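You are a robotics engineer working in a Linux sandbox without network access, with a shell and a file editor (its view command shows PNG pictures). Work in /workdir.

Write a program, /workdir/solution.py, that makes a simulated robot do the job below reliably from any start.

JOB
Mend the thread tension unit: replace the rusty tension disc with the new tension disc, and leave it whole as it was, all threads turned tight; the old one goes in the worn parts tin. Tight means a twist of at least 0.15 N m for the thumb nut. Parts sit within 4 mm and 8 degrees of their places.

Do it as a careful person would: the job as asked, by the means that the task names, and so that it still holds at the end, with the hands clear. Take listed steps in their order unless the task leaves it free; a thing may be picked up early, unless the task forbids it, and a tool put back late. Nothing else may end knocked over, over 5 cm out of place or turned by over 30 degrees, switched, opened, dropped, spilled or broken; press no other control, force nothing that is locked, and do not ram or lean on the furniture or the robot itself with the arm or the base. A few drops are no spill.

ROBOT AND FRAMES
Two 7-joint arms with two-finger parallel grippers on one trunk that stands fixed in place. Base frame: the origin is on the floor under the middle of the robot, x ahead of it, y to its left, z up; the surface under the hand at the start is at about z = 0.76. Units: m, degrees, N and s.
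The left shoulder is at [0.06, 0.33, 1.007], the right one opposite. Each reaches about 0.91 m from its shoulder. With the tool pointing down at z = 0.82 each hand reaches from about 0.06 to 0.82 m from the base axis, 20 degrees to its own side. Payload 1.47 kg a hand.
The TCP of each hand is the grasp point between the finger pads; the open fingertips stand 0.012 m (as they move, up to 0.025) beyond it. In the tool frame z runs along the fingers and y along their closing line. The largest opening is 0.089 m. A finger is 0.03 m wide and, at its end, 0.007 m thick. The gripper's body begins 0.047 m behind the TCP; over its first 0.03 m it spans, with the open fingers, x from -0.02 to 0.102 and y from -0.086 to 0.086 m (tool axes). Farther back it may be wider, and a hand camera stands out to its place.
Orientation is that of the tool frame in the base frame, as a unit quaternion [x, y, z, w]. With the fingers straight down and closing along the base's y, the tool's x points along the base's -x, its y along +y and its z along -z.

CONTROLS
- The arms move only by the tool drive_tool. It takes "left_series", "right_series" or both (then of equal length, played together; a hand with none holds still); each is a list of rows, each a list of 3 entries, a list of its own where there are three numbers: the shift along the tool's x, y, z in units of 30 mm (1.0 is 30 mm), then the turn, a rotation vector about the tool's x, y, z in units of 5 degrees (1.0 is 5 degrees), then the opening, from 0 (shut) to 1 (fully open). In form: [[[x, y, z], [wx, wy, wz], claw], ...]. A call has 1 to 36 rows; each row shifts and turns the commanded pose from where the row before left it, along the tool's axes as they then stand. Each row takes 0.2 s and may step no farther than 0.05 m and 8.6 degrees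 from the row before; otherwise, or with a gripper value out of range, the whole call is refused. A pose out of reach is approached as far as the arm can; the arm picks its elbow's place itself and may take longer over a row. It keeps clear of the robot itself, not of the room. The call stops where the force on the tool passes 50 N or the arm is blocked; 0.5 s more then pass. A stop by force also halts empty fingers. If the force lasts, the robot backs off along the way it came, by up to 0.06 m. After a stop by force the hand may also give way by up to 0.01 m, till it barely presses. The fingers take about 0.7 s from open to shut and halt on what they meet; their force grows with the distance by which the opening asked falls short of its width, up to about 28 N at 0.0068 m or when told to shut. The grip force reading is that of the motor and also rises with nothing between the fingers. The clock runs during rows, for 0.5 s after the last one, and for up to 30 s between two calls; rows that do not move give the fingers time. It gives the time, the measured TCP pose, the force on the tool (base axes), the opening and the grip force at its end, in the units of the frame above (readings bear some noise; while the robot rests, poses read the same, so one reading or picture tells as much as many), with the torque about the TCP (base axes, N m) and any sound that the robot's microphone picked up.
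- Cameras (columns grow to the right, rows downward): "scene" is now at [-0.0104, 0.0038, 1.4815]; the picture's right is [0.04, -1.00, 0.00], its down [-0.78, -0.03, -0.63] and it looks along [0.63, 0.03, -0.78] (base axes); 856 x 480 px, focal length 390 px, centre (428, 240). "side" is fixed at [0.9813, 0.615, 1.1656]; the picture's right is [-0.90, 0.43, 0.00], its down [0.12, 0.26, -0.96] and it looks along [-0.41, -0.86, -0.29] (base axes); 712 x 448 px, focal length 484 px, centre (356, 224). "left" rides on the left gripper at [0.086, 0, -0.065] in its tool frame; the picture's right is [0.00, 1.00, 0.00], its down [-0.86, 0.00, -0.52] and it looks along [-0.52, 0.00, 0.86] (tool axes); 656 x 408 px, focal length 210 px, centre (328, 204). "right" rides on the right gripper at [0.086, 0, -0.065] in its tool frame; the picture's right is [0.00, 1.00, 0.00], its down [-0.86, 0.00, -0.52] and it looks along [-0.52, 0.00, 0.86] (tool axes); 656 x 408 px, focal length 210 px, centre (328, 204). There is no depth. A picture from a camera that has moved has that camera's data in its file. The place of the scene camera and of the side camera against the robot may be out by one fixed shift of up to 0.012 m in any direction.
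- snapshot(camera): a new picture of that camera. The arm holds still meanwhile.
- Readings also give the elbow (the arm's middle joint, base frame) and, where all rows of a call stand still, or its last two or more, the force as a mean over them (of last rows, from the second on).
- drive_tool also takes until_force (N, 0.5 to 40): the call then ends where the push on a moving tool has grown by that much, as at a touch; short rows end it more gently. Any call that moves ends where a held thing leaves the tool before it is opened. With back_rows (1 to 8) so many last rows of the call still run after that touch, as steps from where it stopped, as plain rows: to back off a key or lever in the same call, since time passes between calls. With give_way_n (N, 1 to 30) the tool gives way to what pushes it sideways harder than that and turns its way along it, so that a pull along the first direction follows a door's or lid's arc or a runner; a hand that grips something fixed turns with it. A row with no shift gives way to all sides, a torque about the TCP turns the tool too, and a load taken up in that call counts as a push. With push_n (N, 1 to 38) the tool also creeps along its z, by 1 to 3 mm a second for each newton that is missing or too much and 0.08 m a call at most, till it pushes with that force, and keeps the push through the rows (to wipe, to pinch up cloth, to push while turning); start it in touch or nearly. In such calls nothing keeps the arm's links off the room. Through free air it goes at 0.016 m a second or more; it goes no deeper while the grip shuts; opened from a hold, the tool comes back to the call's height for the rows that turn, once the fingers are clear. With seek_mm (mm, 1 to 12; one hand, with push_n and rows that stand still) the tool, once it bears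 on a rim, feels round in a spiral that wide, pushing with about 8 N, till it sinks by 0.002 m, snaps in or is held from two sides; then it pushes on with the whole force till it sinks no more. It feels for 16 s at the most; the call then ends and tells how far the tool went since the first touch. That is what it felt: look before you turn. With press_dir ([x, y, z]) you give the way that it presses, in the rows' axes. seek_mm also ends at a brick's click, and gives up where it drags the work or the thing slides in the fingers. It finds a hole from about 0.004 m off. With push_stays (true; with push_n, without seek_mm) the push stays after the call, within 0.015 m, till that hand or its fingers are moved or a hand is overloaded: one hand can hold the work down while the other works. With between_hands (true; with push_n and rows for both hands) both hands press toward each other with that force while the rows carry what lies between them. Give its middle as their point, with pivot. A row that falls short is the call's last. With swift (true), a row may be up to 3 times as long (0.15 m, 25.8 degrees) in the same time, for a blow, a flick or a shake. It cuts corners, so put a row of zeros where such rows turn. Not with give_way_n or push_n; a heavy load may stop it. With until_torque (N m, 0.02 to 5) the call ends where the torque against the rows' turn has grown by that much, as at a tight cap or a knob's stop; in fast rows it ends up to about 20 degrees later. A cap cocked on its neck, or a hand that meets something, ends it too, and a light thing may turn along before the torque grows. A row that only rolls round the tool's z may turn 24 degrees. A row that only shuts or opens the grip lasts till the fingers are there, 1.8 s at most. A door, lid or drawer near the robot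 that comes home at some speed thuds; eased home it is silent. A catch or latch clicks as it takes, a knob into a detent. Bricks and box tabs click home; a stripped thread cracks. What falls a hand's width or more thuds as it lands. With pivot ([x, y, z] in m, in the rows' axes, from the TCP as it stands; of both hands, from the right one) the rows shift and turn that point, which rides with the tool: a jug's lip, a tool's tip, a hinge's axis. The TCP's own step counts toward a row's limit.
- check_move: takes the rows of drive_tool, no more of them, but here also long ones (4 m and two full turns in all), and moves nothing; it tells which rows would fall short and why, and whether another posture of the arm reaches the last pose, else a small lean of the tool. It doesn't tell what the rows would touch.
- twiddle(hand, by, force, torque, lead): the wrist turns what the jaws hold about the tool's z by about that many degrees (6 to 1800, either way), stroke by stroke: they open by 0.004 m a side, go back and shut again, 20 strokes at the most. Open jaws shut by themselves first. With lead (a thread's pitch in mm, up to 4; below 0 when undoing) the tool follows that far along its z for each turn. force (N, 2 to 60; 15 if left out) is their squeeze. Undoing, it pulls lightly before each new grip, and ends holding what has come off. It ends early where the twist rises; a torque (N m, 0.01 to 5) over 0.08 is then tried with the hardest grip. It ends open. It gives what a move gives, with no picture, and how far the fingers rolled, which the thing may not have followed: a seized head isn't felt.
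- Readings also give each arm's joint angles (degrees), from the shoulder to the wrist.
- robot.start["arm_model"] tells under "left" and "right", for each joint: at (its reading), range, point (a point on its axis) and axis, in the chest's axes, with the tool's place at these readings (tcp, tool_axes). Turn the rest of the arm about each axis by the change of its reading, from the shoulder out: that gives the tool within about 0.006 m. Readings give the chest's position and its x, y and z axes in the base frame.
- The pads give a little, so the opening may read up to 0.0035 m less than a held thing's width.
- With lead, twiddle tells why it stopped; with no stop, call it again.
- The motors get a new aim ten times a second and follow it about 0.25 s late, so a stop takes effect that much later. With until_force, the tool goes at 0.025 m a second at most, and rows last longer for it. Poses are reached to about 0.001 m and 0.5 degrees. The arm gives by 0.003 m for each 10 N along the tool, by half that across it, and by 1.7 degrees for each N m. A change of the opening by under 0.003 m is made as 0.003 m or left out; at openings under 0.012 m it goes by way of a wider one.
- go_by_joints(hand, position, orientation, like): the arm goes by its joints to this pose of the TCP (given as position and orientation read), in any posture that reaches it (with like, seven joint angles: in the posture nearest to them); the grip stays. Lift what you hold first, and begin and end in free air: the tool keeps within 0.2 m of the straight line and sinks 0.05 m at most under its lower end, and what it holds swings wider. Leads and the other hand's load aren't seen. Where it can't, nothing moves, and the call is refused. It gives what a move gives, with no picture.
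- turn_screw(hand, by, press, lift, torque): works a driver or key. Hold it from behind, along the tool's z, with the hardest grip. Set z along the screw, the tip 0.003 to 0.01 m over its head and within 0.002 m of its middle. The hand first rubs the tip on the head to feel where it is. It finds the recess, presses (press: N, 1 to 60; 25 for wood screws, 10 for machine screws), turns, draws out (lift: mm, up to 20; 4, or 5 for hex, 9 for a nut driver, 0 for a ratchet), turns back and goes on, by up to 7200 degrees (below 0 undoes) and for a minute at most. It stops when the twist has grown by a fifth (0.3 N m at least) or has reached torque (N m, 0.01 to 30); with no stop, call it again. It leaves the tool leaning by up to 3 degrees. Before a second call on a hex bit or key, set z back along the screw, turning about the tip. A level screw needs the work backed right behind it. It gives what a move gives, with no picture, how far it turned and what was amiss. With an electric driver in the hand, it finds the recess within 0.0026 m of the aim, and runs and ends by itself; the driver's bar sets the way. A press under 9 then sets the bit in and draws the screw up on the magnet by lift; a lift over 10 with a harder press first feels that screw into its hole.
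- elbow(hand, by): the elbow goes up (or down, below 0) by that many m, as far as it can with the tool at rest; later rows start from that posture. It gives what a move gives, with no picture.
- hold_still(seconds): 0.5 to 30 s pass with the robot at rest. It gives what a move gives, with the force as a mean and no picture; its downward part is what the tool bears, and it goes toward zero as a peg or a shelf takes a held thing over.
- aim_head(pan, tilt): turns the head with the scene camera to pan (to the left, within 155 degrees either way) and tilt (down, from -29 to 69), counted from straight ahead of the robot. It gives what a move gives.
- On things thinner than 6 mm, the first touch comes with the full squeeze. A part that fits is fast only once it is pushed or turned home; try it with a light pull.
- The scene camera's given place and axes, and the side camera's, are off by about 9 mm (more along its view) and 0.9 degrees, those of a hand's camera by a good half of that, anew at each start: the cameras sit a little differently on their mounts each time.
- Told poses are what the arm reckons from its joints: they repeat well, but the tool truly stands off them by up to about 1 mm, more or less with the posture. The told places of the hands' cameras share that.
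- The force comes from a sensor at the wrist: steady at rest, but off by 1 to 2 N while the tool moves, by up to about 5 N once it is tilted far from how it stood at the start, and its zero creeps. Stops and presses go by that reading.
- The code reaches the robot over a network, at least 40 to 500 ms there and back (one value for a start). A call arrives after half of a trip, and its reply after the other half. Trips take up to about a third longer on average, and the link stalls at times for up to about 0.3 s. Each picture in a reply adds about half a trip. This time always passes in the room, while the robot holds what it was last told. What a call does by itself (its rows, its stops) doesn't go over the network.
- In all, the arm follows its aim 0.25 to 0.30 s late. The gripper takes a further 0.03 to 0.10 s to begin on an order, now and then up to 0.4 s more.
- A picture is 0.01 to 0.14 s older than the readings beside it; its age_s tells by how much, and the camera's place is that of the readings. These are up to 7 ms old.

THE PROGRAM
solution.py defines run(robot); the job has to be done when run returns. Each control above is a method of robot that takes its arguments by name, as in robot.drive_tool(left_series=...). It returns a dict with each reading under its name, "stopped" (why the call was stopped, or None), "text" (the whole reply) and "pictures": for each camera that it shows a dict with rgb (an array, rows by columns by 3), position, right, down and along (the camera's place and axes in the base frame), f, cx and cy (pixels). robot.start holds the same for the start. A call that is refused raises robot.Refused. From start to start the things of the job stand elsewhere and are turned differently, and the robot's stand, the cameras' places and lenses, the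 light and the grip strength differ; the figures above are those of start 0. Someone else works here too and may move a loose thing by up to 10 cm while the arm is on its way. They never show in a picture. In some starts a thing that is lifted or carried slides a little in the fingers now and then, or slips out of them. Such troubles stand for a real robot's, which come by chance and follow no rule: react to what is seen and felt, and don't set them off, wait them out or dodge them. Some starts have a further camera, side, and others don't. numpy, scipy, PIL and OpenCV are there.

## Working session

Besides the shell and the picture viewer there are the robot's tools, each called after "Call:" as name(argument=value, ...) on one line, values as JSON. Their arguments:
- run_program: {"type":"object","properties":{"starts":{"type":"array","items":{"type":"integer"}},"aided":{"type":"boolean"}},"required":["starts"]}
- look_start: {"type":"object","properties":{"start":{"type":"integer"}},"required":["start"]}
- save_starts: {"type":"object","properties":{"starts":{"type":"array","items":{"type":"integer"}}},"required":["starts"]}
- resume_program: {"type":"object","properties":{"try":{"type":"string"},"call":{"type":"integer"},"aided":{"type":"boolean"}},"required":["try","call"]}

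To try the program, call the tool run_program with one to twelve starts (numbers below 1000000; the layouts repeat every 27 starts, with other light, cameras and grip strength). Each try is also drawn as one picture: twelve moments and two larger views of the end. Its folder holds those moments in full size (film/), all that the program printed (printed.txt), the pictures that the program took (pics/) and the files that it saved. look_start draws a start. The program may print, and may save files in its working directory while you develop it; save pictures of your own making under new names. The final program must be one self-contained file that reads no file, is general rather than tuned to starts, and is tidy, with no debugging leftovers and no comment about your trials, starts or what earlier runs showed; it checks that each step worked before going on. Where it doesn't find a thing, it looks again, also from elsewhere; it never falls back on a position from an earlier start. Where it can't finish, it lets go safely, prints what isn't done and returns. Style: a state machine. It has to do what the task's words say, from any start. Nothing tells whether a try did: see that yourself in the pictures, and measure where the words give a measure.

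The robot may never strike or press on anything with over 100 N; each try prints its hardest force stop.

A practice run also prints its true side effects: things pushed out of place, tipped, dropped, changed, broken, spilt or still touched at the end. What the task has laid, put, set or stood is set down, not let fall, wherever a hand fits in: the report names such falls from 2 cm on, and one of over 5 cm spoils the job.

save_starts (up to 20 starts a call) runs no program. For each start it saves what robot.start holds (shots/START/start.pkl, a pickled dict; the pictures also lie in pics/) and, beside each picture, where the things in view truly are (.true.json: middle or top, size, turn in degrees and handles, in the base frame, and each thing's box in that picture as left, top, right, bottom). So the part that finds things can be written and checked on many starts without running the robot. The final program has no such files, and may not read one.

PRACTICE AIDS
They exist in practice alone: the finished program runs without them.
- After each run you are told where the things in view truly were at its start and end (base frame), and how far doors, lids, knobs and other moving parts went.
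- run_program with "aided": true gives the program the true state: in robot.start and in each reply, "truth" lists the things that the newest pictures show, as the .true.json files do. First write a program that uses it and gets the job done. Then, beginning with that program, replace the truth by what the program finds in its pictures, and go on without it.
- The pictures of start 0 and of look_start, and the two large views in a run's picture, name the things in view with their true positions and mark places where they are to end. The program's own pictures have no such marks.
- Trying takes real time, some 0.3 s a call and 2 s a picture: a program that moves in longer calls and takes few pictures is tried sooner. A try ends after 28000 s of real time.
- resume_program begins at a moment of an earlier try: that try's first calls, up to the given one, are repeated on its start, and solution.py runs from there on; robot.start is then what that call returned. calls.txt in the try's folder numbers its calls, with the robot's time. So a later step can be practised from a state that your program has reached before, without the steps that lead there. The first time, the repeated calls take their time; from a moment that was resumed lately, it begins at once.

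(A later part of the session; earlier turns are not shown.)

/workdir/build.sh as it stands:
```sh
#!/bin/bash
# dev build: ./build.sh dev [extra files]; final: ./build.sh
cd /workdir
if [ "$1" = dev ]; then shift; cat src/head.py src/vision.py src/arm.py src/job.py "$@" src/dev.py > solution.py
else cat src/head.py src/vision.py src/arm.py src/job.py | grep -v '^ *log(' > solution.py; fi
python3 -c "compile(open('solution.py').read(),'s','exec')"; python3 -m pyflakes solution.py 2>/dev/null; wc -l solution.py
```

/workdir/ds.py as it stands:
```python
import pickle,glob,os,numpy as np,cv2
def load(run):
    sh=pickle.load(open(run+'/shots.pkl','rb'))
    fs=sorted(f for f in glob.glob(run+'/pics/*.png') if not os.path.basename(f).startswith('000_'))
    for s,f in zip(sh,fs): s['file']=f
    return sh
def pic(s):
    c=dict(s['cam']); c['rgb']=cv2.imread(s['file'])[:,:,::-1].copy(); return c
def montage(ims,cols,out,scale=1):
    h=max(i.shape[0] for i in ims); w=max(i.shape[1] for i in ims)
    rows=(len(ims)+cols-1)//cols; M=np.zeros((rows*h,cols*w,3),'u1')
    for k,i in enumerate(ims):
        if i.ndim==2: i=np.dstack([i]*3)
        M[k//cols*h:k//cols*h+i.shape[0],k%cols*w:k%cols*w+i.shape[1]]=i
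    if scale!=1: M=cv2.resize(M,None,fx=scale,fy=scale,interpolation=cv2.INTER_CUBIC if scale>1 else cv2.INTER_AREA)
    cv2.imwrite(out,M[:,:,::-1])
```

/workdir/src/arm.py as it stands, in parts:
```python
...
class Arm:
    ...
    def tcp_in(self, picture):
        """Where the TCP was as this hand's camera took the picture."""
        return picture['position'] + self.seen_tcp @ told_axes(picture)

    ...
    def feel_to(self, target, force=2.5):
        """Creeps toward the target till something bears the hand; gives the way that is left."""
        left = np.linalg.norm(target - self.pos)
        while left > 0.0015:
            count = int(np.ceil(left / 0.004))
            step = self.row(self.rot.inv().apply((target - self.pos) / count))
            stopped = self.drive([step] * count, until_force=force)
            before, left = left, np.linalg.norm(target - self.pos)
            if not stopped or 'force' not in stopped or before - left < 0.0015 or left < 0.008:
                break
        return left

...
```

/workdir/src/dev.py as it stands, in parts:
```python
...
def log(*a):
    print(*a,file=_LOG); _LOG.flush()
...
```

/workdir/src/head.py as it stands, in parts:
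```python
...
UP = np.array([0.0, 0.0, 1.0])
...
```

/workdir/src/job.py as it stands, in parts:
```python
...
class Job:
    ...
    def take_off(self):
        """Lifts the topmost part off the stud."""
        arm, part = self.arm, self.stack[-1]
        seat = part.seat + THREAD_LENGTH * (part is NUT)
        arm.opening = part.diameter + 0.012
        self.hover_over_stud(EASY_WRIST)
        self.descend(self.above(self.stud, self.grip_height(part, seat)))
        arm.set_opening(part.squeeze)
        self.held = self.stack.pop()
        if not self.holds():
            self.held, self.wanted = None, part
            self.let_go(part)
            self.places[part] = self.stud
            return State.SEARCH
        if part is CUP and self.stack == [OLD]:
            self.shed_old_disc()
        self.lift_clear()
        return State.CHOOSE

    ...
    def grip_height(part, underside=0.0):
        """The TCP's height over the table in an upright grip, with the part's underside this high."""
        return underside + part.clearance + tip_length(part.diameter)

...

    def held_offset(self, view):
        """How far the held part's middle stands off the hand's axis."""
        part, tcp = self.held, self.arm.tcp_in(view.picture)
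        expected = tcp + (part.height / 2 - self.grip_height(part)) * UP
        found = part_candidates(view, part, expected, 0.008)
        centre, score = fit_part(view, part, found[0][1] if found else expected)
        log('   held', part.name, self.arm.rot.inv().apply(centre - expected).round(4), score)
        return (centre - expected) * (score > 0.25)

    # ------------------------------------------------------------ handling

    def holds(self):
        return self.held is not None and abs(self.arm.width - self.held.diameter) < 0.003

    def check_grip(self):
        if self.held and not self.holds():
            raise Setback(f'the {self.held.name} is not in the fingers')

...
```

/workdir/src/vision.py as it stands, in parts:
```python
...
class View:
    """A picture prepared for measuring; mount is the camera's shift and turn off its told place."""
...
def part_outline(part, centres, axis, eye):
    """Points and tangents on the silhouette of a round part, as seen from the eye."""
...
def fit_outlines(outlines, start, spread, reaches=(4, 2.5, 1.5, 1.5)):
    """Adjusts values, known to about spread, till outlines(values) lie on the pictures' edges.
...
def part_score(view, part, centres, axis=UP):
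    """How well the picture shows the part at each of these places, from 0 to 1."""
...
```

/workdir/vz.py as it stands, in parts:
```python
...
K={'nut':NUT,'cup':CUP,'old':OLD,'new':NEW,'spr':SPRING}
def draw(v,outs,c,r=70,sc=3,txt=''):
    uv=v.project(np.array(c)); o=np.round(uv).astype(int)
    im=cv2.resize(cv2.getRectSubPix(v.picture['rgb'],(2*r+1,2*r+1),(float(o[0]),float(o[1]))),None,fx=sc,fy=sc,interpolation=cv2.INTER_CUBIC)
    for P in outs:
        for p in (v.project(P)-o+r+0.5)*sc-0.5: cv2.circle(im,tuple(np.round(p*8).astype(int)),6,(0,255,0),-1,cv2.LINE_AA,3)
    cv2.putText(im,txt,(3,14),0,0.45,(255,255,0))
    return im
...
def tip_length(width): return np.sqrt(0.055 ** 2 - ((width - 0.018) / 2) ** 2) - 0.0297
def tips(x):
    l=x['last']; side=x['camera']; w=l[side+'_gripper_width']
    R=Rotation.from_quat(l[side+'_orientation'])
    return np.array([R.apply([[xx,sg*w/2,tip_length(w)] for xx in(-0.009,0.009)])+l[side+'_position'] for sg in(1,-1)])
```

```bash
cd /workdir; grep -v "snap\|<go<\|<rise<" runs/016_start10/log.txt | sed 's/<work//; s/drive<//; s/set_opening/open/' | grep -v "regrip" | cut -c1-210 | head -150
```

```text
#1 3s move<park<survey l [359.9, 460.7, 1080.1] ln-0.1,-0.4 yw45 j-145 F[0.3, -0.2, 0.0] Tz0.00 w88.8/0  
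#2 6s move<park<survey r [360.3, -459.1, 1079.9] ln-0.2,-0.2 yw-45 j-119 F[0.2, 0.0, -0.2] Tz0.00 w88.8/0  
#3 7s head_views<survey r [360.3, -459.1, 1079.9] ln-0.2,-0.2 yw-45 j-119 F[0.2, -0.1, -0.2] Tz0.01 w88.8/0  
   box tension block [ 0.6006 -0.192   0.76    1.841 ] 0.8439301302531815
   box tension block [ 0.6021 -0.1916  0.76    1.8336] 0.7379357108590346
   box tension block [ 0.6002 -0.1937  0.76    1.8304] 0.7321139908901173
   box tension block [ 0.598  -0.1912  0.76    1.8394] 0.8181705551457241
   box tension block [ 0.5999 -0.1891  0.76    1.8407] 0.7733367117621257
#16 25s open<feel_top<measure r [599.8, -190.6, 879.2] ln0.3,0.0 yw64 j146 F[0.1, -0.1, 0.0] Tz0.01 w0.0/22  
#17 27s feel_to<feel_down<feel_top<measure r [599.6, -191.1, 862.4] ln0.1,-0.1 yw64 j147 F[0.0, -0.3, 0.4] Tz0.01 w0.0/23 STOP 7 (right hand): force 
#18 28s feel_to<feel_down<feel_top<measure r [599.6, -191.0, 862.4] ln0.1,0.1 yw64 j147 F[0.0, -0.4, 0.3] Tz0.01 w0.0/22 STOP 2 (right hand): force 
#19 29s lift<feel_top<measure r [600.2, -191.7, 873.4] ln0.3,0.0 yw64 j146 F[0.1, -0.2, 0.0] Tz0.01 w0.0/23  
   box tension block [ 0.6001 -0.1912  0.7604  1.8443] 0.7683322591432598
#22 33s feel_to<descend<reach_nut<unscrew r [599.9, -191.3, 850.3] ln0.1,0.1 yw66 j145 F[0.3, 0.0, 0.1] Tz0.02 w36.8/0  
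#25 40s unscrew r [600.4, -191.6, 852.1] ln0.1,-0.1 yw11 j-139 F[2.7, 0.0, 0.7] Tz-0.01 w25.2/28  nut[600, -192, 831] y-115 t0
#28 48s unscrew r [599.8, -191.5, 853.1] ln0.1,0.0 yw32 j-159 F[-0.9, -0.2, 1.8] Tz-0.02 w25.2/28  nut[600, -192, 832] y-156 t0
#31 58s unscrew r [600.5, -191.5, 853.8] ln0.1,0.1 yw33 j-160 F[2.5, -0.3, 1.4] Tz0.02 w24.8/28  nut[600, -192, 833] y165 t0
#34 67s unscrew r [600.9, -191.2, 854.6] ln0.1,0.0 yw33 j-160 F[1.9, 0.1, 1.9] Tz-0.01 w25.6/29  nut[600, -192, 834] y126 t0
#37 76s unscrew r [600.2, -191.5, 855.7] ln0.0,-0.1 yw33 j-160 F[-1.3, -1.0, 2.8] Tz0.03 w25.2/28  nut[600, -192, 835] y85 t0
#38 77s lift<comes_away<unscrew r [600.1, -191.5, 855.7] ln0.0,-0.1 yw33 j-160 F[1.3, 0.7, -3.7] Tz0.02 w25.2/28  
#39 78s lift<comes_away<unscrew r [600.1, -191.5, 855.7] ln0.0,-0.1 yw33 j-160 F[-0.5, -0.2, 0.3] Tz0.02 w25.2/28  
#42 87s unscrew r [600.3, -191.4, 856.6] ln0.1,0.0 yw33 j-160 F[-0.8, -0.2, 2.1] Tz0.01 w24.8/28  nut[600, -192, 836] y46 t0
#43 88s lift<comes_away<unscrew r [600.3, -191.4, 856.6] ln0.0,-0.1 yw33 j-160 F[1.3, 1.0, -4.2] Tz-0.02 w24.8/28  
#44 89s lift<comes_away<unscrew r [600.3, -191.4, 856.6] ln0.0,0.0 yw33 j-160 F[-0.4, -0.3, -0.2] Tz-0.02 w24.8/28  
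#47 98s unscrew r [600.1, -191.3, 856.8] ln0.1,0.0 yw34 j-160 F[1.2, -0.8, 2.4] Tz0.02 w25.6/28  
#48 99s lift<comes_away<unscrew r [600.1, -191.2, 858.7] ln0.0,0.0 yw33 j-160 F[-0.2, -0.1, -0.1] Tz0.01 w25.6/28  nut[600, -192, 838] y7 t0
#53 107s feel_to<feel_down<set_down<put_aside r [633.6, -307.9, 787.8] ln0.0,0.0 yw0 j-140 F[0.4, -0.1, 0.3] Tz0.02 w25.6/28 STOP 10 (right hand): force nut[633, -308, 768] y-26 t0
#54 108s open<let_go<put_aside r [633.6, -307.9, 787.8] ln0.0,0.0 yw0 j-140 F[0.3, -0.2, -0.2] Tz0.01 w37.6/0  nut[633, -308, 767] y-26 t0
   box tension block [ 0.5996 -0.1916  0.7604  1.8388] 0.7875947153201555
#58 115s feel_to<descend<take_off r [600.4, -190.9, 835.2] ln-0.0,-0.1 yw-19 j-109 F[0.5, -0.5, 0.1] Tz0.02 w25.6/0  
#59 116s open<take_off r [600.4, -191.0, 835.3] ln-0.0,-0.1 yw-19 j-109 F[0.5, -0.5, 0.2] Tz0.01 w14.4/13  spr[600, -191, 812] y-75 t0
#64 125s feel_to<feel_down<set_down<put_aside r [705.8, -286.3, 793.5] ln0.1,-0.1 yw-10 j-136 F[0.2, -0.1, 0.5] Tz0.01 w14.4/13 STOP 10 (right hand): force spr[705, -286, 771] y-65 t0
#65 126s open<let_go<put_aside r [705.8, -286.3, 793.4] ln0.1,-0.1 yw-10 j-136 F[0.2, -0.2, 0.2] Tz0.01 w26.8/0  spr[705, -286, 770] y-65 t0
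   box tension block [ 0.6    -0.1917  0.7604  1.8442] 0.8038138437129879
#69 133s feel_to<descend<take_off r [599.7, -191.0, 827.3] ln0.1,-0.1 yw-27 j-101 F[0.0, -0.2, 0.2] Tz0.02 w42.8/0  
#70 134s open<take_off r [599.6, -191.1, 827.3] ln0.1,-0.1 yw-27 j-101 F[-0.2, -0.2, 0.2] Tz0.01 w31.2/28  cup[600, -191, 803] y-74 t0 old[600, -191, 795] y-74 t0
#71 136s lift<shed_old_disc<take_off r [599.5, -191.2, 837.1] ln-0.0,-0.1 yw-27 j-101 F[0.2, 0.0, -0.7] Tz0.01 w31.2/28  cup[600, -192, 813] y-74 t0 old[600, -192, 805] y-74 t0
#73 139s rest<shed_old_disc<take_off r [599.6, -191.0, 837.2] ln0.1,-0.1 yw-27 j-101 F[0.4, 0.0, -0.4] Tz0.01 w31.2/28  old[600, -192, 795] y-76 t0
#79 148s feel_to<feel_down<set_down<put_aside r [570.0, -349.8, 788.3] ln-0.3,0.3 yw-30 j-110 F[0.1, 0.1, 0.2] Tz0.02 w31.2/28 STOP 10 (right hand): force cup[570, -350, 764] y-77 t0
#80 149s feel_to<feel_down<set_down<put_aside r [570.1, -350.2, 788.3] ln-0.3,0.2 yw-30 j-110 F[0.3, -0.1, 0.4] Tz0.01 w31.2/29 STOP 2 (right hand): force cup[571, -350, 764] y-77 t0
#81 150s open<let_go<put_aside r [570.1, -350.1, 788.3] ln-0.3,0.2 yw-30 j-110 F[0.3, 0.0, 0.1] Tz0.01 w43.2/0  
   box tension block [ 0.5995 -0.1916  0.7604  1.8373] 0.8109576220353832
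#85 158s feel_to<descend<take_off r [599.3, -191.8, 816.8] ln0.4,0.1 yw-16 j-111 F[0.1, 0.0, -0.2] Tz0.01 w51.2/0  
#86 160s open<take_off r [599.2, -192.0, 816.7] ln0.4,0.1 yw-16 j-111 F[0.1, 0.0, -0.2] Tz0.01 w40.0/28  old[600, -192, 795] y-76 t1
   box worn parts tin [ 0.5613 -0.0123  0.7604  1.1998] 0.8182581367926499
#91 169s feel_to<feel_down<set_down<discard r [561.1, -11.8, 789.6] ln0.1,-0.1 yw-20 j-93 F[-0.1, -0.4, 1.0] Tz0.01 w40.0/28 STOP 10 (right hand): force old[562, -12, 768] y-79 t1
#92 170s open<let_go<discard r [561.2, -11.8, 789.6] ln0.1,-0.1 yw-20 j-92 F[0.1, -0.2, 0.2] Tz0.01 w47.2/0  old[562, -12, 768] y-79 t0
   box worn parts tin [ 0.5613 -0.0127  0.7604  1.2011] 0.8055569627060445
   part new disc [(array([ 0.7053, -0.1407,  0.7644]), 0.9124584317512529)]
#98 179s feel_to<descend<pick r [705.0, -140.6, 786.1] ln0.0,0.0 yw-20 j-117 F[0.0, -0.1, 0.1] Tz0.01 w55.2/0  
#99 181s open<pick r [705.1, -140.6, 786.3] ln0.0,0.0 yw-20 j-117 F[0.0, -0.1, 0.2] Tz0.01 w39.2/28  
   box tension block [ 0.6001 -0.1918  0.7604  1.8407] 0.7763372859025197
   held new disc [-0.0005 -0.     -0.    ] 0.7782964128431252
#104 191s feel_to<feel_down<thread_on<fit r [599.8, -192.1, 817.2] ln-0.2,0.1 yw-31 j-97 F[0.2, 0.1, 0.6] Tz0.01 w39.2/28 STOP 14 (right hand): force new[600, -192, 795] y-140 t0
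#105 192s open<let_go<fit r [599.8, -192.1, 817.1] ln-0.2,0.1 yw-31 j-97 F[0.0, 0.0, 0.1] Tz0.01 w51.2/0  
   part pressure disc [(array([ 0.5699, -0.3493,  0.7644]), 0.8807133845384988)]
#110 199s feel_to<descend<pick r [570.0, -349.1, 786.9] ln0.1,0.1 yw-30 j-110 F[0.1, -0.3, -0.1] Tz0.02 w46.4/0  
#111 201s open<pick r [569.9, -349.3, 787.1] ln0.1,0.1 yw-30 j-110 F[0.0, -0.1, 0.1] Tz0.01 w31.2/28  
   box tension block [ 0.5992 -0.1915  0.7604  1.8351] 0.809390868905756
   held pressure disc [-0.0009 -0.      0.    ] 0.7251357061923002
#116 209s feel_to<feel_down<thread_on<fit r [598.5, -191.4, 826.0] ln0.2,-0.1 yw-17 j-112 F[0.3, -0.2, 0.1] Tz0.01 w31.2/28 STOP 12 (right hand): force cup[600, -192, 803] y-63 t0
#117 210s open<let_go<fit r [598.4, -191.4, 826.0] ln0.2,-0.1 yw-17 j-112 F[-0.2, -0.3, -0.2] Tz0.01 w43.2/0  
   part spring [(array([ 0.7048, -0.2858,  0.7709]), 0.8264673605698722)]
#122 219s feel_to<descend<pick r [704.3, -286.0, 793.8] ln-0.1,0.2 yw-10 j-136 F[0.3, -0.2, -0.1] Tz0.01 w29.2/0  
#123 221s open<pick r [704.3, -286.1, 793.9] ln-0.1,0.2 yw-10 j-136 F[0.3, -0.2, 0.0] Tz0.01 w14.4/15  spr[705, -287, 771] y-65 t0
   box tension block [ 0.6001 -0.1914  0.7604  1.8401] 0.7875956236655366
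   held spring [-0.0018  0.0024 -0.    ] 0.4864751861176608
#128 228s feel_to<feel_down<thread_on<fit r [597.9, -192.7, 852.6] ln-0.1,-0.1 yw-28 j-102 F[0.9, 0.5, -0.4] Tz0.00 w14.4/15 STOP 7 (right hand): force spr[599, -193, 830] y-83 t0
#129 229s feel_to<feel_down<thread_on<fit r [597.5, -192.3, 845.3] ln-0.1,-0.1 yw-28 j-102 F[0.8, 0.4, -0.7] Tz0.01 w14.4/15 STOP 4 (right hand): force spr[599, -193, 822] y-83 t0
#130 231s feel_to<feel_down<thread_on<fit r [597.5, -192.4, 835.3] ln-0.1,-0.1 yw-28 j-101 F[0.5, -0.1, 0.1] Tz0.00 w14.4/15 STOP 4 (right hand): force spr[599, -193, 812] y-82 t0
#131 232s open<let_go<fit r [597.4, -192.4, 835.3] ln-0.1,-0.1 yw-28 j-101 F[0.2, -0.4, -0.3] Tz0.00 w26.8/0  
   part thumb nut [(array([ 0.6331, -0.3078,  0.7679]), 0.7775194484177776)]
#136 239s feel_to<descend<pick r [633.4, -307.8, 787.6] ln-0.1,-0.1 yw-30 j-111 F[0.0, -0.2, -0.1] Tz0.00 w40.8/0  
#137 241s open<pick r [633.4, -307.8, 787.7] ln-0.0,-0.1 yw-30 j-111 F[0.0, -0.2, -0.1] Tz0.00 w25.6/28  nut[633, -308, 768] y-26 t1
   box tension block [ 0.5993 -0.1918  0.7604  1.8384] 0.8246035311927342
   held thumb nut [-0.0008  0.0001 -0.    ] 0.7955609943600851
#142 247s feel_to<feel_down<thread_on<fit r [599.2, -191.8, 856.3] ln0.0,0.0 yw19 j-147 F[1.8, 0.6, -2.3] Tz0.01 w25.6/28 STOP 4 (right hand): force new[599, -192, 795] y-140 t0 cup[599, -192, 803] y-63 t0 spr[
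#143 251s fit r [599.3, -192.3, 855.8] ln0.0,0.2 yw89 j125 F[-1.4, -0.3, 3.9] Tz0.03 w25.6/28  blk[599, -192, 796] y-75 t0 nut[599, -192, 836] y93 t0
#144 252s lift<comes_away<fit r [599.3, -192.3, 855.8] ln0.2,0.3 yw89 j125 F[1.8, 1.0, -4.2] Tz-0.02 w25.6/28  
#145 253s lift<comes_away<fit r [599.3, -192.3, 855.8] ln0.2,0.2 yw89 j125 F[-1.2, -0.5, 1.6] Tz-0.02 w25.6/28  
#146 254s open<let_go<fit r [599.3, -192.6, 854.4] ln0.0,0.2 yw89 j125 F[0.2, -0.4, 0.0] Tz0.00 w37.6/0  
   box tension block [ 0.5986 -0.192   0.7604  1.8376] 0.8000598534212016
#150 261s feel_to<descend<reach_nut<screw_down r [599.0, -192.2, 854.6] ln-0.1,-0.2 yw-3 j-125 F[0.0, -0.1, -0.2] Tz0.01 w37.6/0  
#153 269s screw_down r [599.2, -192.7, 854.3] ln0.3,0.2 yw72 j141 F[0.9, 0.1, -0.1] Tz0.03 w25.6/28  nut[599, -192, 835] y133 t0
#156 278s screw_down r [598.6, -192.8, 853.7] ln0.0,0.0 yw53 j159 F[0.9, -2.0, -0.3] Tz0.02 w25.6/27  nut[599, -192, 834] y173 t0
#159 287s screw_down r [598.6, -192.8, 852.5] ln-0.1,-0.1 yw52 j159 F[0.5, -1.8, -0.1] Tz0.02 w25.2/28  nut[599, -192, 833] y-147 t0
#162 298s screw_down r [598.6, -192.7, 852.4] ln0.1,0.0 yw51 j161 F[2.3, -2.3, 0.2] Tz0.02 w25.2/27  nut[599, -192, 832] y-107 t0
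#165 310s screw_down r [597.9, -192.5, 851.0] ln0.1,-0.2 yw52 j160 F[-2.8, -3.5, 0.1] Tz0.02 w25.6/28  new[598, -192, 795] y-140 t0 cup[598, -192, 803] y-63 t0 spr[597, -193, 812] y-82 t0 nut[599, -192, 831] y-
#168 324s screw_down r [598.3, -191.8, 850.7] ln-0.3,0.0 yw81 j135 F[-0.2, 0.1, 0.3] Tz-0.05 w25.2/28 STOP 26 (right hand): the torque grew by the amount asked nut[599, -192, 830] y2 t0
#171 343s twist<tighten r [598.8, -192.1, 851.8] ln-0.1,0.0 yw165 j59 F[0.2, -0.1, 0.0] Tz0.01 w38.8/0 fingers rolled: 32.0 strokes: 2 stopped: the twist at the wrist rose to the torque asked for 
#172 356s twist<tighten r [599.0, -192.5, 851.5] ln-0.1,0.0 yw157 j66 F[-0.1, -0.3, 0.1] Tz0.00 w38.0/0 fingers rolled: 1.0 strokes: 2 stopped: the twist at the wrist rose to the torque asked for 
#173 357s open<let_go<tighten r [599.0, -192.5, 851.5] ln-0.1,0.0 yw157 j66 F[0.0, -0.4, 0.2] Tz0.00 w50.0/0  
   box tension block [ 0.5986 -0.1917  0.7604  1.8433] 0.839778210297334
#178 363s open<feel_top<inspect r [598.6, -191.9, 879.1] ln-0.2,0.0 yw157 j65 F[0.4, -0.2, 0.0] Tz0.00 w0.0/19  
#179 365s feel_to<feel_down<feel_top<inspect r [598.5, -192.3, 862.2] ln-0.1,0.0 yw157 j66 F[-0.2, -0.2, 1.0] Tz-0.01 w0.0/19 STOP 7 (right hand): force 
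#180 366s feel_to<feel_down<feel_top<inspect r [598.4, -192.3, 862.2] ln-0.2,0.0 yw157 j66 F[0.0, -0.2, 0.5] Tz0.01 w0.0/20 STOP 2 (right hand): force 
#181 367s lift<feel_top<inspect r [598.7, -191.7, 873.8] ln-0.1,0.1 yw157 j65 F[0.2, -0.4, 0.1] Tz0.00 w0.0/19  
#182 368s lift<withdraw<inspect r [598.8, -191.3, 873.0] ln-0.2,0.0 yw157 j65 F[-0.1, -0.6, 0.0] Tz0.00 w0.0/20  
#183 370s move<withdraw<inspect r [485.5, -220.5, 1009.7] ln0.5,0.1 yw157 j62 F[0.2, -0.4, -0.4] Tz0.01 w0.0/20  
```

View /workdir/runs/016_start10/film.png

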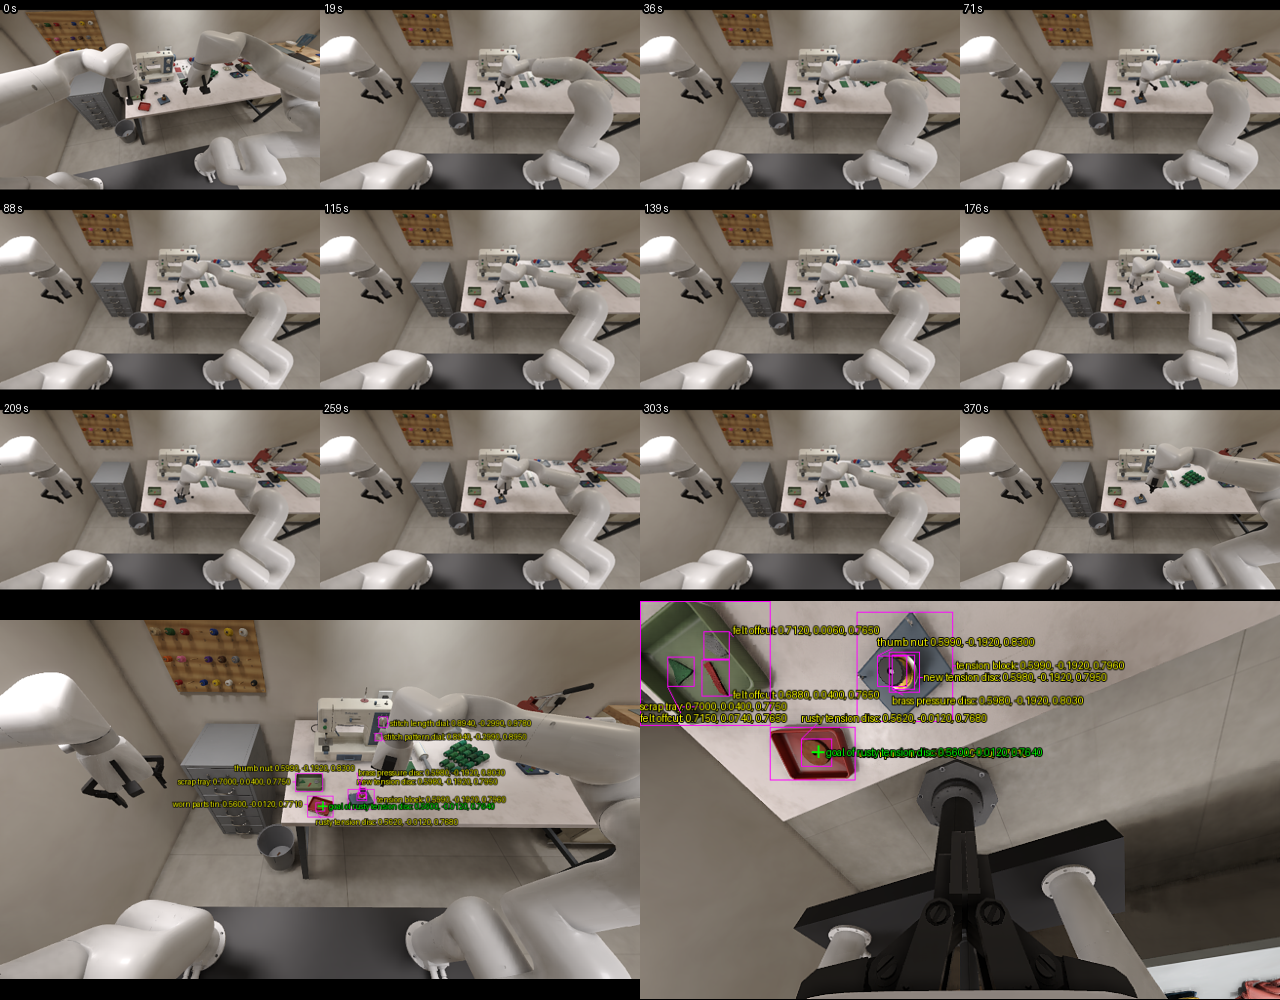

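```bash
cd /workdir; cat > t_held.py <<'E'
exec(open('/workdir/vz.py').read())
M=pickle.load(open('/workdir/mounts.pkl','rb'))
from collections import defaultdict
R=defaultdict(list); ims=[]
for s in (0,1,2,3,4,6,8,9,14):
    sh=load(f'/workdir/runs/013_start{s}'); m,off=M[s]
    for i,x in enumerate(sh):
        if i<2: continue
        l=x['last']; side=x['camera']; tcp=np.array(l[side+'_position']); Rt=Rotation.from_quat(l[side+'_orientation'])
        if Rt.apply([0,0,1])[2]>-0.99 or l[side+'_gripper_force']<8 or tcp[2]<0.86: continue
        for k,P in K.items():
            p=np.array(x['truth'][k]['centre'])+off
            if np.hypot(*(p-tcp)[:2])>0.01 or abs(tcp[2]-0.022-p[2])>0.005: continue
            v=View(pic(x),m,tips(x)); ex=tcp+(P.height/2-P.clearance-tip_length(P.diameter))*UP; ax=Rt.apply([1,0,0])
            t=np.linspace(-0.008,0.008,41); sc=part_score(v,P,ex+t[:,None]*ax)
            q=fit_outlines(lambda q:[(v,*part_outline(P,ex+q[0]*ax,UP,v.eye))],[t[sc.argmax()]],[.003],(2,1.5))
            q2=fit_outlines(lambda q:[(v,*part_outline(P,ex+q[0]*ax,UP,v.eye))],[0],[.003],(3,2,1.5))
            tr=(p-ex)@ax
            R[k].append([(t[sc.argmax()]-tr)*1e3,(q[0]-tr)*1e3,(q2[0]-tr)*1e3,tr*1e3,sc.max()])
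            if k=='spr' and 'fit' in x['tag']: ims.append(draw(v,[part_outline(P,ex+q[0]*ax,UP,v.eye)[0]],ex,28,3,'%.1f %.2f'%(q[0]*1e3,sc.max())))
for k in R: A=np.array(R[k]); print(k,len(A),A.mean(0).round(2),A.std(0).round(2),np.abs(A).max(0).round(1),A[:,4].min().round(2))
montage(ims[:9],9,'/workdir/pics/a.png')
E
python3 t_held.py
```

```text
nut 36 [-0.19 -0.45 -0.45  0.13  0.72] [0.76 0.71 0.71 0.78 0.11] [2.  2.  2.  2.  0.9] 0.44
spr 36 [-0.46 -0.7  -0.39  0.23  0.62] [0.73 0.76 0.96 1.06 0.12] [2.4 2.4 2.6 2.9 0.8] 0.42
cup 39 [0.56 0.12 0.1  0.09 0.74] [0.92 0.7  0.71 1.03 0.1 ] [1.9 1.7 1.7 2.6 0.9] 0.54
old 17 [-0.06 -0.03 -0.04  0.13  0.65] [1.01 0.69 0.67 1.12 0.11] [2.6 1.8 1.8 2.5 0.8] 0.5
new 19 [-0.34 -0.45  0.    0.17  0.74] [1.64 1.72 0.9  0.86 0.12] [6.3 6.9 1.8 1.7 0.9] 0.48
```

View /workdir/pics/a.png

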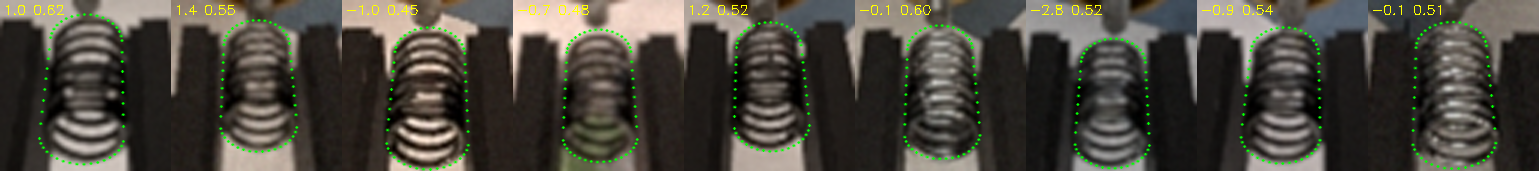

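```bash
cd /workdir; python3 - <<'E'
p='/workdir/src/job.py'; s=open(p).read()
def rep(a,b,n=1):
    global s
    assert s.count(a)>=1,a
    s=s.replace(a,b)
rep(s[s.index("    def held_offset(self"):s.index("    # ------------------------------------------------------------ handling")],'''    def held_offset(self, view):
        """How far the held part's middle stands off the hand's axis, along the pads."""
        part, along = self.held, self.arm.rot.apply([1, 0, 0])
        middle = self.arm.tcp_in(view.picture) + (part.height / 2 - self.grip_height(part)) * UP
        shifts = np.linspace(-0.008, 0.008, 41)[:, None]
        scores = part_score(view, part, middle + shifts * along) - 25 * np.abs(shifts[:, 0])
        shift = fit_outlines(lambda trial: [(view, *part_outline(part, middle + trial * along, UP, view.eye))],
                             shifts[scores.argmax()], [0.001], (2, 1.5))
        log('   held', part.name, shift, scores.max())
        return shift * along

''')
open(p,'w').write(s)
p='/workdir/src/arm.py'; s=open(p).read()
rep("or before - left < 0.0015 or left < 0.008:","or before - left < 0.0015 or left < 0.0095:")
open(p,'w').write(s)
E
./build.sh dev
```

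```text
1249 solution.py
```

Call:
run_program(starts=[13,15,16,17,18,19,20,21,22,23,24,25], aided=true)

```text
start 13: the program ran to its end; ended at 643 s after 402 calls; force stops 0; side effects: none; picture: runs/017_start13/film.png
truly, at the start (base frame, m): tension block middle [0.578, -0.062, 0.796], turned -116.0 degrees; new tension disc middle [0.587, -0.29, 0.764], turned -94.0 degrees; brass pressure disc middle [0.578, -0.062, 0.803], turned -116.0 degrees; tension spring middle [0.578, -0.062, 0.812], turned -116.0 degrees; thumb nut middle [0.578, -0.062, 0.83], turned -116.0 degrees; rusty tension disc middle [0.578, -0.062, 0.795], turned -116.0 degrees; worn parts tin top [0.577, 0.083, 0.764], turned -116.0 degrees; worn parts tin middle [0.577, 0.083, 0.771], turned -116.0 degrees; felt offcut middle [0.688, 0.09, 0.765], turned -20.0 degrees; scrap tray middle [0.7, 0.09, 0.775], turned -90.0 degrees; felt offcut middle [0.715, 0.124, 0.765], turned -90.0 degrees; felt offcut middle [0.712, 0.056, 0.765], turned 50.0 degrees
truly, at the end (base frame, m): tension block middle [0.578, -0.061, 0.796], turned -116.0 degrees; new tension disc middle [0.579, -0.061, 0.795], turned -161.0 degrees; brass pressure disc middle [0.578, -0.061, 0.803], turned -117.0 degrees; tension spring middle [0.579, -0.06, 0.812], turned -102.0 degrees; thumb nut middle [0.578, -0.061, 0.83], turned -65.0 degrees; rusty tension disc middle [0.579, 0.083, 0.768], turned -77.0 degrees; worn parts tin top [0.577, 0.083, 0.764], turned -116.0 degrees; worn parts tin middle [0.577, 0.083, 0.771], turned -116.0 degrees; felt offcut middle [0.712, 0.056, 0.765], turned 50.0 degrees; felt offcut middle [0.688, 0.09, 0.765], turned -20.0 degrees; scrap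 tray middle [0.7, 0.09, 0.775], turned -90.0 degrees; felt offcut middle [0.715, 0.124, 0.765], turned -90.0 degrees; speed slider middle [0.895, -0.1, 0.983], slid to 0.0 (shut 0.0, open 0.04); stitch length dial middle [0.894, -0.249, 0.978], turned to -20.0 degrees (shut -60.0, open 60.0); reverse button middle [0.9, 0.017, 0.978], slid to -0.0 (shut 0.0, open 0.003)
truly, parts that move: speed slider slides from 0 (shut) to 40 (open) mm: 0 at the start, 0 to 0 on the way, 0 at the end; reverse button slides from 0 (shut) to 3 (open) mm: -0 at the start, -0 to -0 on the way, -0 at the end; start stop button slides from 0 (shut) to 3 (open) mm: -0 at the start, -0 to -0 on the way, -0 at the end; bobbin cover slides from 0 (shut) to 34 (open) mm: 0 at the start, 0 to 0 on the way, 0 at the end; accessory drawer slides from 0 (shut) to 65 (open) mm: 0 at the start, 0 to 0 on the way, 0 at the end; power switch slides from 0 (shut) to 22 (open) mm: 0 at the start, 0 to 0 on the way, 0 at the end; stitch pattern dial turns from -60 (shut) to 60 (open) degrees: -60 at the start, -60 to -60 on the way, -60 at the end; stitch length dial turns from -60 (shut) to 60 (open) degrees: -20 at the start, -20 to -20 on the way, -20 at the end
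FIT: the new disc does not go over the stud
FIT: the new disc does not go over the stud
FIT: the new disc does not go over the stud
FIT: the new disc does not go over the stud
FIT: the new disc does not go over the stud
FIT: the new disc does not go over the stud
PICK: the new disc is not in the fingers
FIT: the new disc does not go over the stud
FIT: the pressure disc does not go over the stud
The tension unit is mended.

start 15: the program ran to its end; ended at 627 s after 442 calls; force stops 0; side effects: none; picture: runs/017_start15/film.png
truly, at the start (base frame, m): tension block middle [0.52, 0.035, 0.796], turned -61.0 degrees; new tension disc middle [0.529, -0.153, 0.764], turned 140.0 degrees; brass pressure disc middle [0.52, 0.035, 0.803], turned -61.0 degrees; tension spring middle [0.52, 0.035, 0.812], turned -61.0 degrees; thumb nut middle [0.52, 0.035, 0.83], turned -61.0 degrees; rusty tension disc middle [0.52, 0.035, 0.795], turned -61.0 degrees; worn parts tin top [0.545, 0.174, 0.764], turned -96.0 degrees; worn parts tin middle [0.545, 0.174, 0.771], turned -96.0 degrees; felt offcut middle [0.638, 0.19, 0.765], turned -20.0 degrees; scrap tray middle [0.65, 0.19, 0.775], turned -90.0 degrees; felt offcut middle [0.665, 0.224, 0.765], turned -90.0 degrees; felt offcut middle [0.662, 0.156, 0.765], turned 50.0 degrees; stitch length dial middle [0.844, -0.149, 0.978], turned to -20.0 degrees (shut -60.0, open 60.0); stitch pattern dial middle [0.844, -0.149, 0.895], turned to -60.0 degrees (shut -60.0, open 60.0); reverse button middle [0.85, 0.117, 0.978], slid to -0.0 (shut 0.0, open 0.003)
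truly, at the end (base frame, m): tension block middle [0.519, 0.034, 0.796], turned -62.0 degrees; new tension disc middle [0.519, 0.034, 0.795], turned 150.0 degrees; brass pressure disc middle [0.519, 0.034, 0.803], turned -73.0 degrees; tension spring middle [0.519, 0.033, 0.812], turned -73.0 degrees; thumb nut middle [0.519, 0.034, 0.83], turned -10.0 degrees; rusty tension disc middle [0.546, 0.174, 0.768], turned -68.0 degrees; worn parts tin top [0.545, 0.174, 0.764], turned -96.0 degrees; worn parts tin middle [0.545, 0.174, 0.771], turned -96.0 degrees; felt offcut middle [0.638, 0.19, 0.765], turned -20.0 degrees; scrap tray middle [0.65, 0.19, 0.775], turned -90.0 degrees; felt offcut middle [0.662, 0.156, 0.765], turned 50.0 degrees; felt offcut middle [0.665, 0.224, 0.765], turned -90.0 degrees; reverse button middle [0.85, 0.117, 0.978], slid to -0.0 (shut 0.0, open 0.003); start stop button middle [0.85, 0.117, 0.942], slid to -0.0 (shut 0.0, open 0.003); speed slider middle [0.845, 0.0, 0.983], slid to 0.0 (shut 0.0, open 0.04); bobbin cover middle [0.823, 0.11, 0.829], slid to 0.0 (shut 0.0, open 0.034)
truly, parts that move: stitch length dial turns from -60 (shut) to 60 (open) degrees: -20 at the start, -20 to -20 on the way, -20 at the end; stitch pattern dial turns from -60 (shut) to 60 (open) degrees: -60 at the start, -60 to -60 on the way, -60 at the end; reverse button slides from 0 (shut) to 3 (open) mm: -0 at the start, -0 to -0 on the way, -0 at the end; speed slider slides from 0 (shut) to 40 (open) mm: 0 at the start, 0 to 0 on the way, 0 at the end; start stop button slides from 0 (shut) to 3 (open) mm: -0 at the start, -0 to -0 on the way, -0 at the end; bobbin cover slides from 0 (shut) to 34 (open) mm: 0 at the start, 0 to 0 on the way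, 0 at the end; accessory drawer slides from 0 (shut) to 65 (open) mm: 0 at the start, 0 to 0 on the way, 0 at the end; power switch slides from 0 (shut) to 22 (open) mm: 0 at the start, 0 to 0 on the way, 0 at the end
FIT: the new disc does not go over the stud
FIT: the new disc does not go over the stud
FIT: the new disc does not go over the stud
FIT: the new disc does not go over the stud
FIT: the new disc does not go over the stud
FIT: the new disc does not go over the stud
FIT: the new disc does not go over the stud
FIT: the new disc does not go over the stud
FIT: the pressure disc does not go over the stud
The tension unit is mended.

start 16: the program ran to its end; ended at 378 s after 201 calls; force stops 0; side effects: none; picture: runs/017_start16/film.png
truly, at the start (base frame, m): tension block middle [0.73, -0.166, 0.796], turned -76.0 degrees; new tension disc middle [0.622, -0.297, 0.764], turned 152.0 degrees; brass pressure disc middle [0.73, -0.166, 0.803], turned -76.0 degrees; tension spring middle [0.73, -0.166, 0.812], turned -76.0 degrees; thumb nut middle [0.73, -0.166, 0.83], turned -76.0 degrees; rusty tension disc middle [0.73, -0.166, 0.795], turned -76.0 degrees; worn parts tin top [0.594, 0.036, 0.764], turned -89.0 degrees; worn parts tin middle [0.594, 0.036, 0.771], turned -89.0 degrees
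truly, at the end (base frame, m): tension block middle [0.729, -0.166, 0.796], turned -76.0 degrees; new tension disc middle [0.729, -0.166, 0.795], turned 161.0 degrees; brass pressure disc middle [0.729, -0.166, 0.803], turned -82.0 degrees; tension spring middle [0.729, -0.165, 0.812], turned -64.0 degrees; thumb nut middle [0.729, -0.166, 0.83], turned -46.0 degrees; rusty tension disc middle [0.595, 0.037, 0.768], turned -46.0 degrees; worn parts tin top [0.594, 0.036, 0.764], turned -89.0 degrees; worn parts tin middle [0.594, 0.036, 0.771], turned -89.0 degrees; felt offcut middle [0.762, 0.006, 0.765], turned 50.0 degrees; felt offcut middle [0.738, 0.04, 0.765], turned -20.0 degrees; scrap tray middle [0.75, 0.04, 0.775], turned -90.0 degrees; start stop button middle [0.95, -0.033, 0.942], slid to -0.0 (shut 0.0, open 0.003); bobbin winder lever middle [0.987, -0.258, 1.043], slid to -0.0 (shut 0.0, open 0.02); presser foot lever middle [0.97, -0.088, 0.909], turned to -0.0 degrees (shut 0.0, open 55.0); bobbin cover middle [0.923, -0.04, 0.829], slid to 0.0 (shut 0.0, open 0.034); felt offcut middle [0.765, 0.074, 0.765], turned -90.0 degrees
truly, parts that move: stitch length dial turns from -60 (shut) to 60 (open) degrees: -20 at the start, -20 to -20 on the way, -20 at the end; stitch pattern dial turns from -60 (shut) to 60 (open) degrees: -60 at the start, -60 to -60 on the way, -60 at the end; reverse button slides from 0 (shut) to 3 (open) mm: -0 at the start, -0 to -0 on the way, -0 at the end; start stop button slides from 0 (shut) to 3 (open) mm: -0 at the start, -0 to -0 on the way, -0 at the end; presser foot lever turns from 0 (shut) to 55 (open) degrees: -0 at the start, -0 to -0 on the way, -0 at the end; power switch slides from 0 (shut) to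 22 (open) mm: 0 at the start, 0 to 0 on the way, 0 at the end; accessory drawer slides from 0 (shut) to 65 (open) mm: 0 at the start, 0 to 0 on the way, 0 at the end; bobbin cover slides from 0 (shut) to 34 (open) mm: 0 at the start, 0 to 0 on the way, 0 at the end
PICK: the thumb nut is not in the fingers
The tension unit is mended.

start 17: the program ran to its end; ended at 192 s after 112 calls; force stops 0; side effects: none; picture: runs/017_start17/film.png
truly, at the start (base frame, m): tension block middle [0.654, -0.149, 0.796], turned -92.0 degrees; new tension disc middle [0.519, 0.065, 0.764], turned -138.0 degrees; brass pressure disc middle [0.654, -0.149, 0.803], turned -92.0 degrees; tension spring middle [0.654, -0.149, 0.812], turned -92.0 degrees; thumb nut middle [0.654, -0.149, 0.83], turned -92.0 degrees; rusty tension disc middle [0.654, -0.149, 0.795], turned -92.0 degrees; worn parts tin top [0.635, -0.003, 0.764], turned -140.0 degrees; worn parts tin middle [0.635, -0.003, 0.771], turned -140.0 degrees; felt offcut middle [0.688, 0.14, 0.765], turned -20.0 degrees; scrap tray middle [0.7, 0.14, 0.775], turned -90.0 degrees; felt offcut middle [0.712, 0.106, 0.765], turned 50.0 degrees; felt offcut middle [0.715, 0.174, 0.765], turned -90.0 degrees; reverse button middle [0.9, 0.067, 0.978], slid to -0.0 (shut 0.0, open 0.003); start stop button middle [0.9, 0.067, 0.942], slid to -0.0 (shut 0.0, open 0.003)
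truly, at the end (base frame, m): tension block middle [0.654, -0.149, 0.796], turned -92.0 degrees; new tension disc middle [0.519, 0.065, 0.764], turned -138.0 degrees; brass pressure disc middle [0.559, -0.122, 0.764], turned -78.0 degrees; tension spring middle [0.569, -0.239, 0.77], turned -92.0 degrees; thumb nut middle [0.655, -0.267, 0.767], turned 97.0 degrees; rusty tension disc middle [0.595, -0.314, 0.764], turned -113.0 degrees; worn parts tin top [0.635, -0.003, 0.764], turned -140.0 degrees; felt patch middle [0.82, -0.365, 0.761], turned -85.0 degrees; worn parts tin middle [0.635, -0.003, 0.771], turned -140.0 degrees; lint roller middle [0.869, -0.454, 0.785], turned 1.0 degrees
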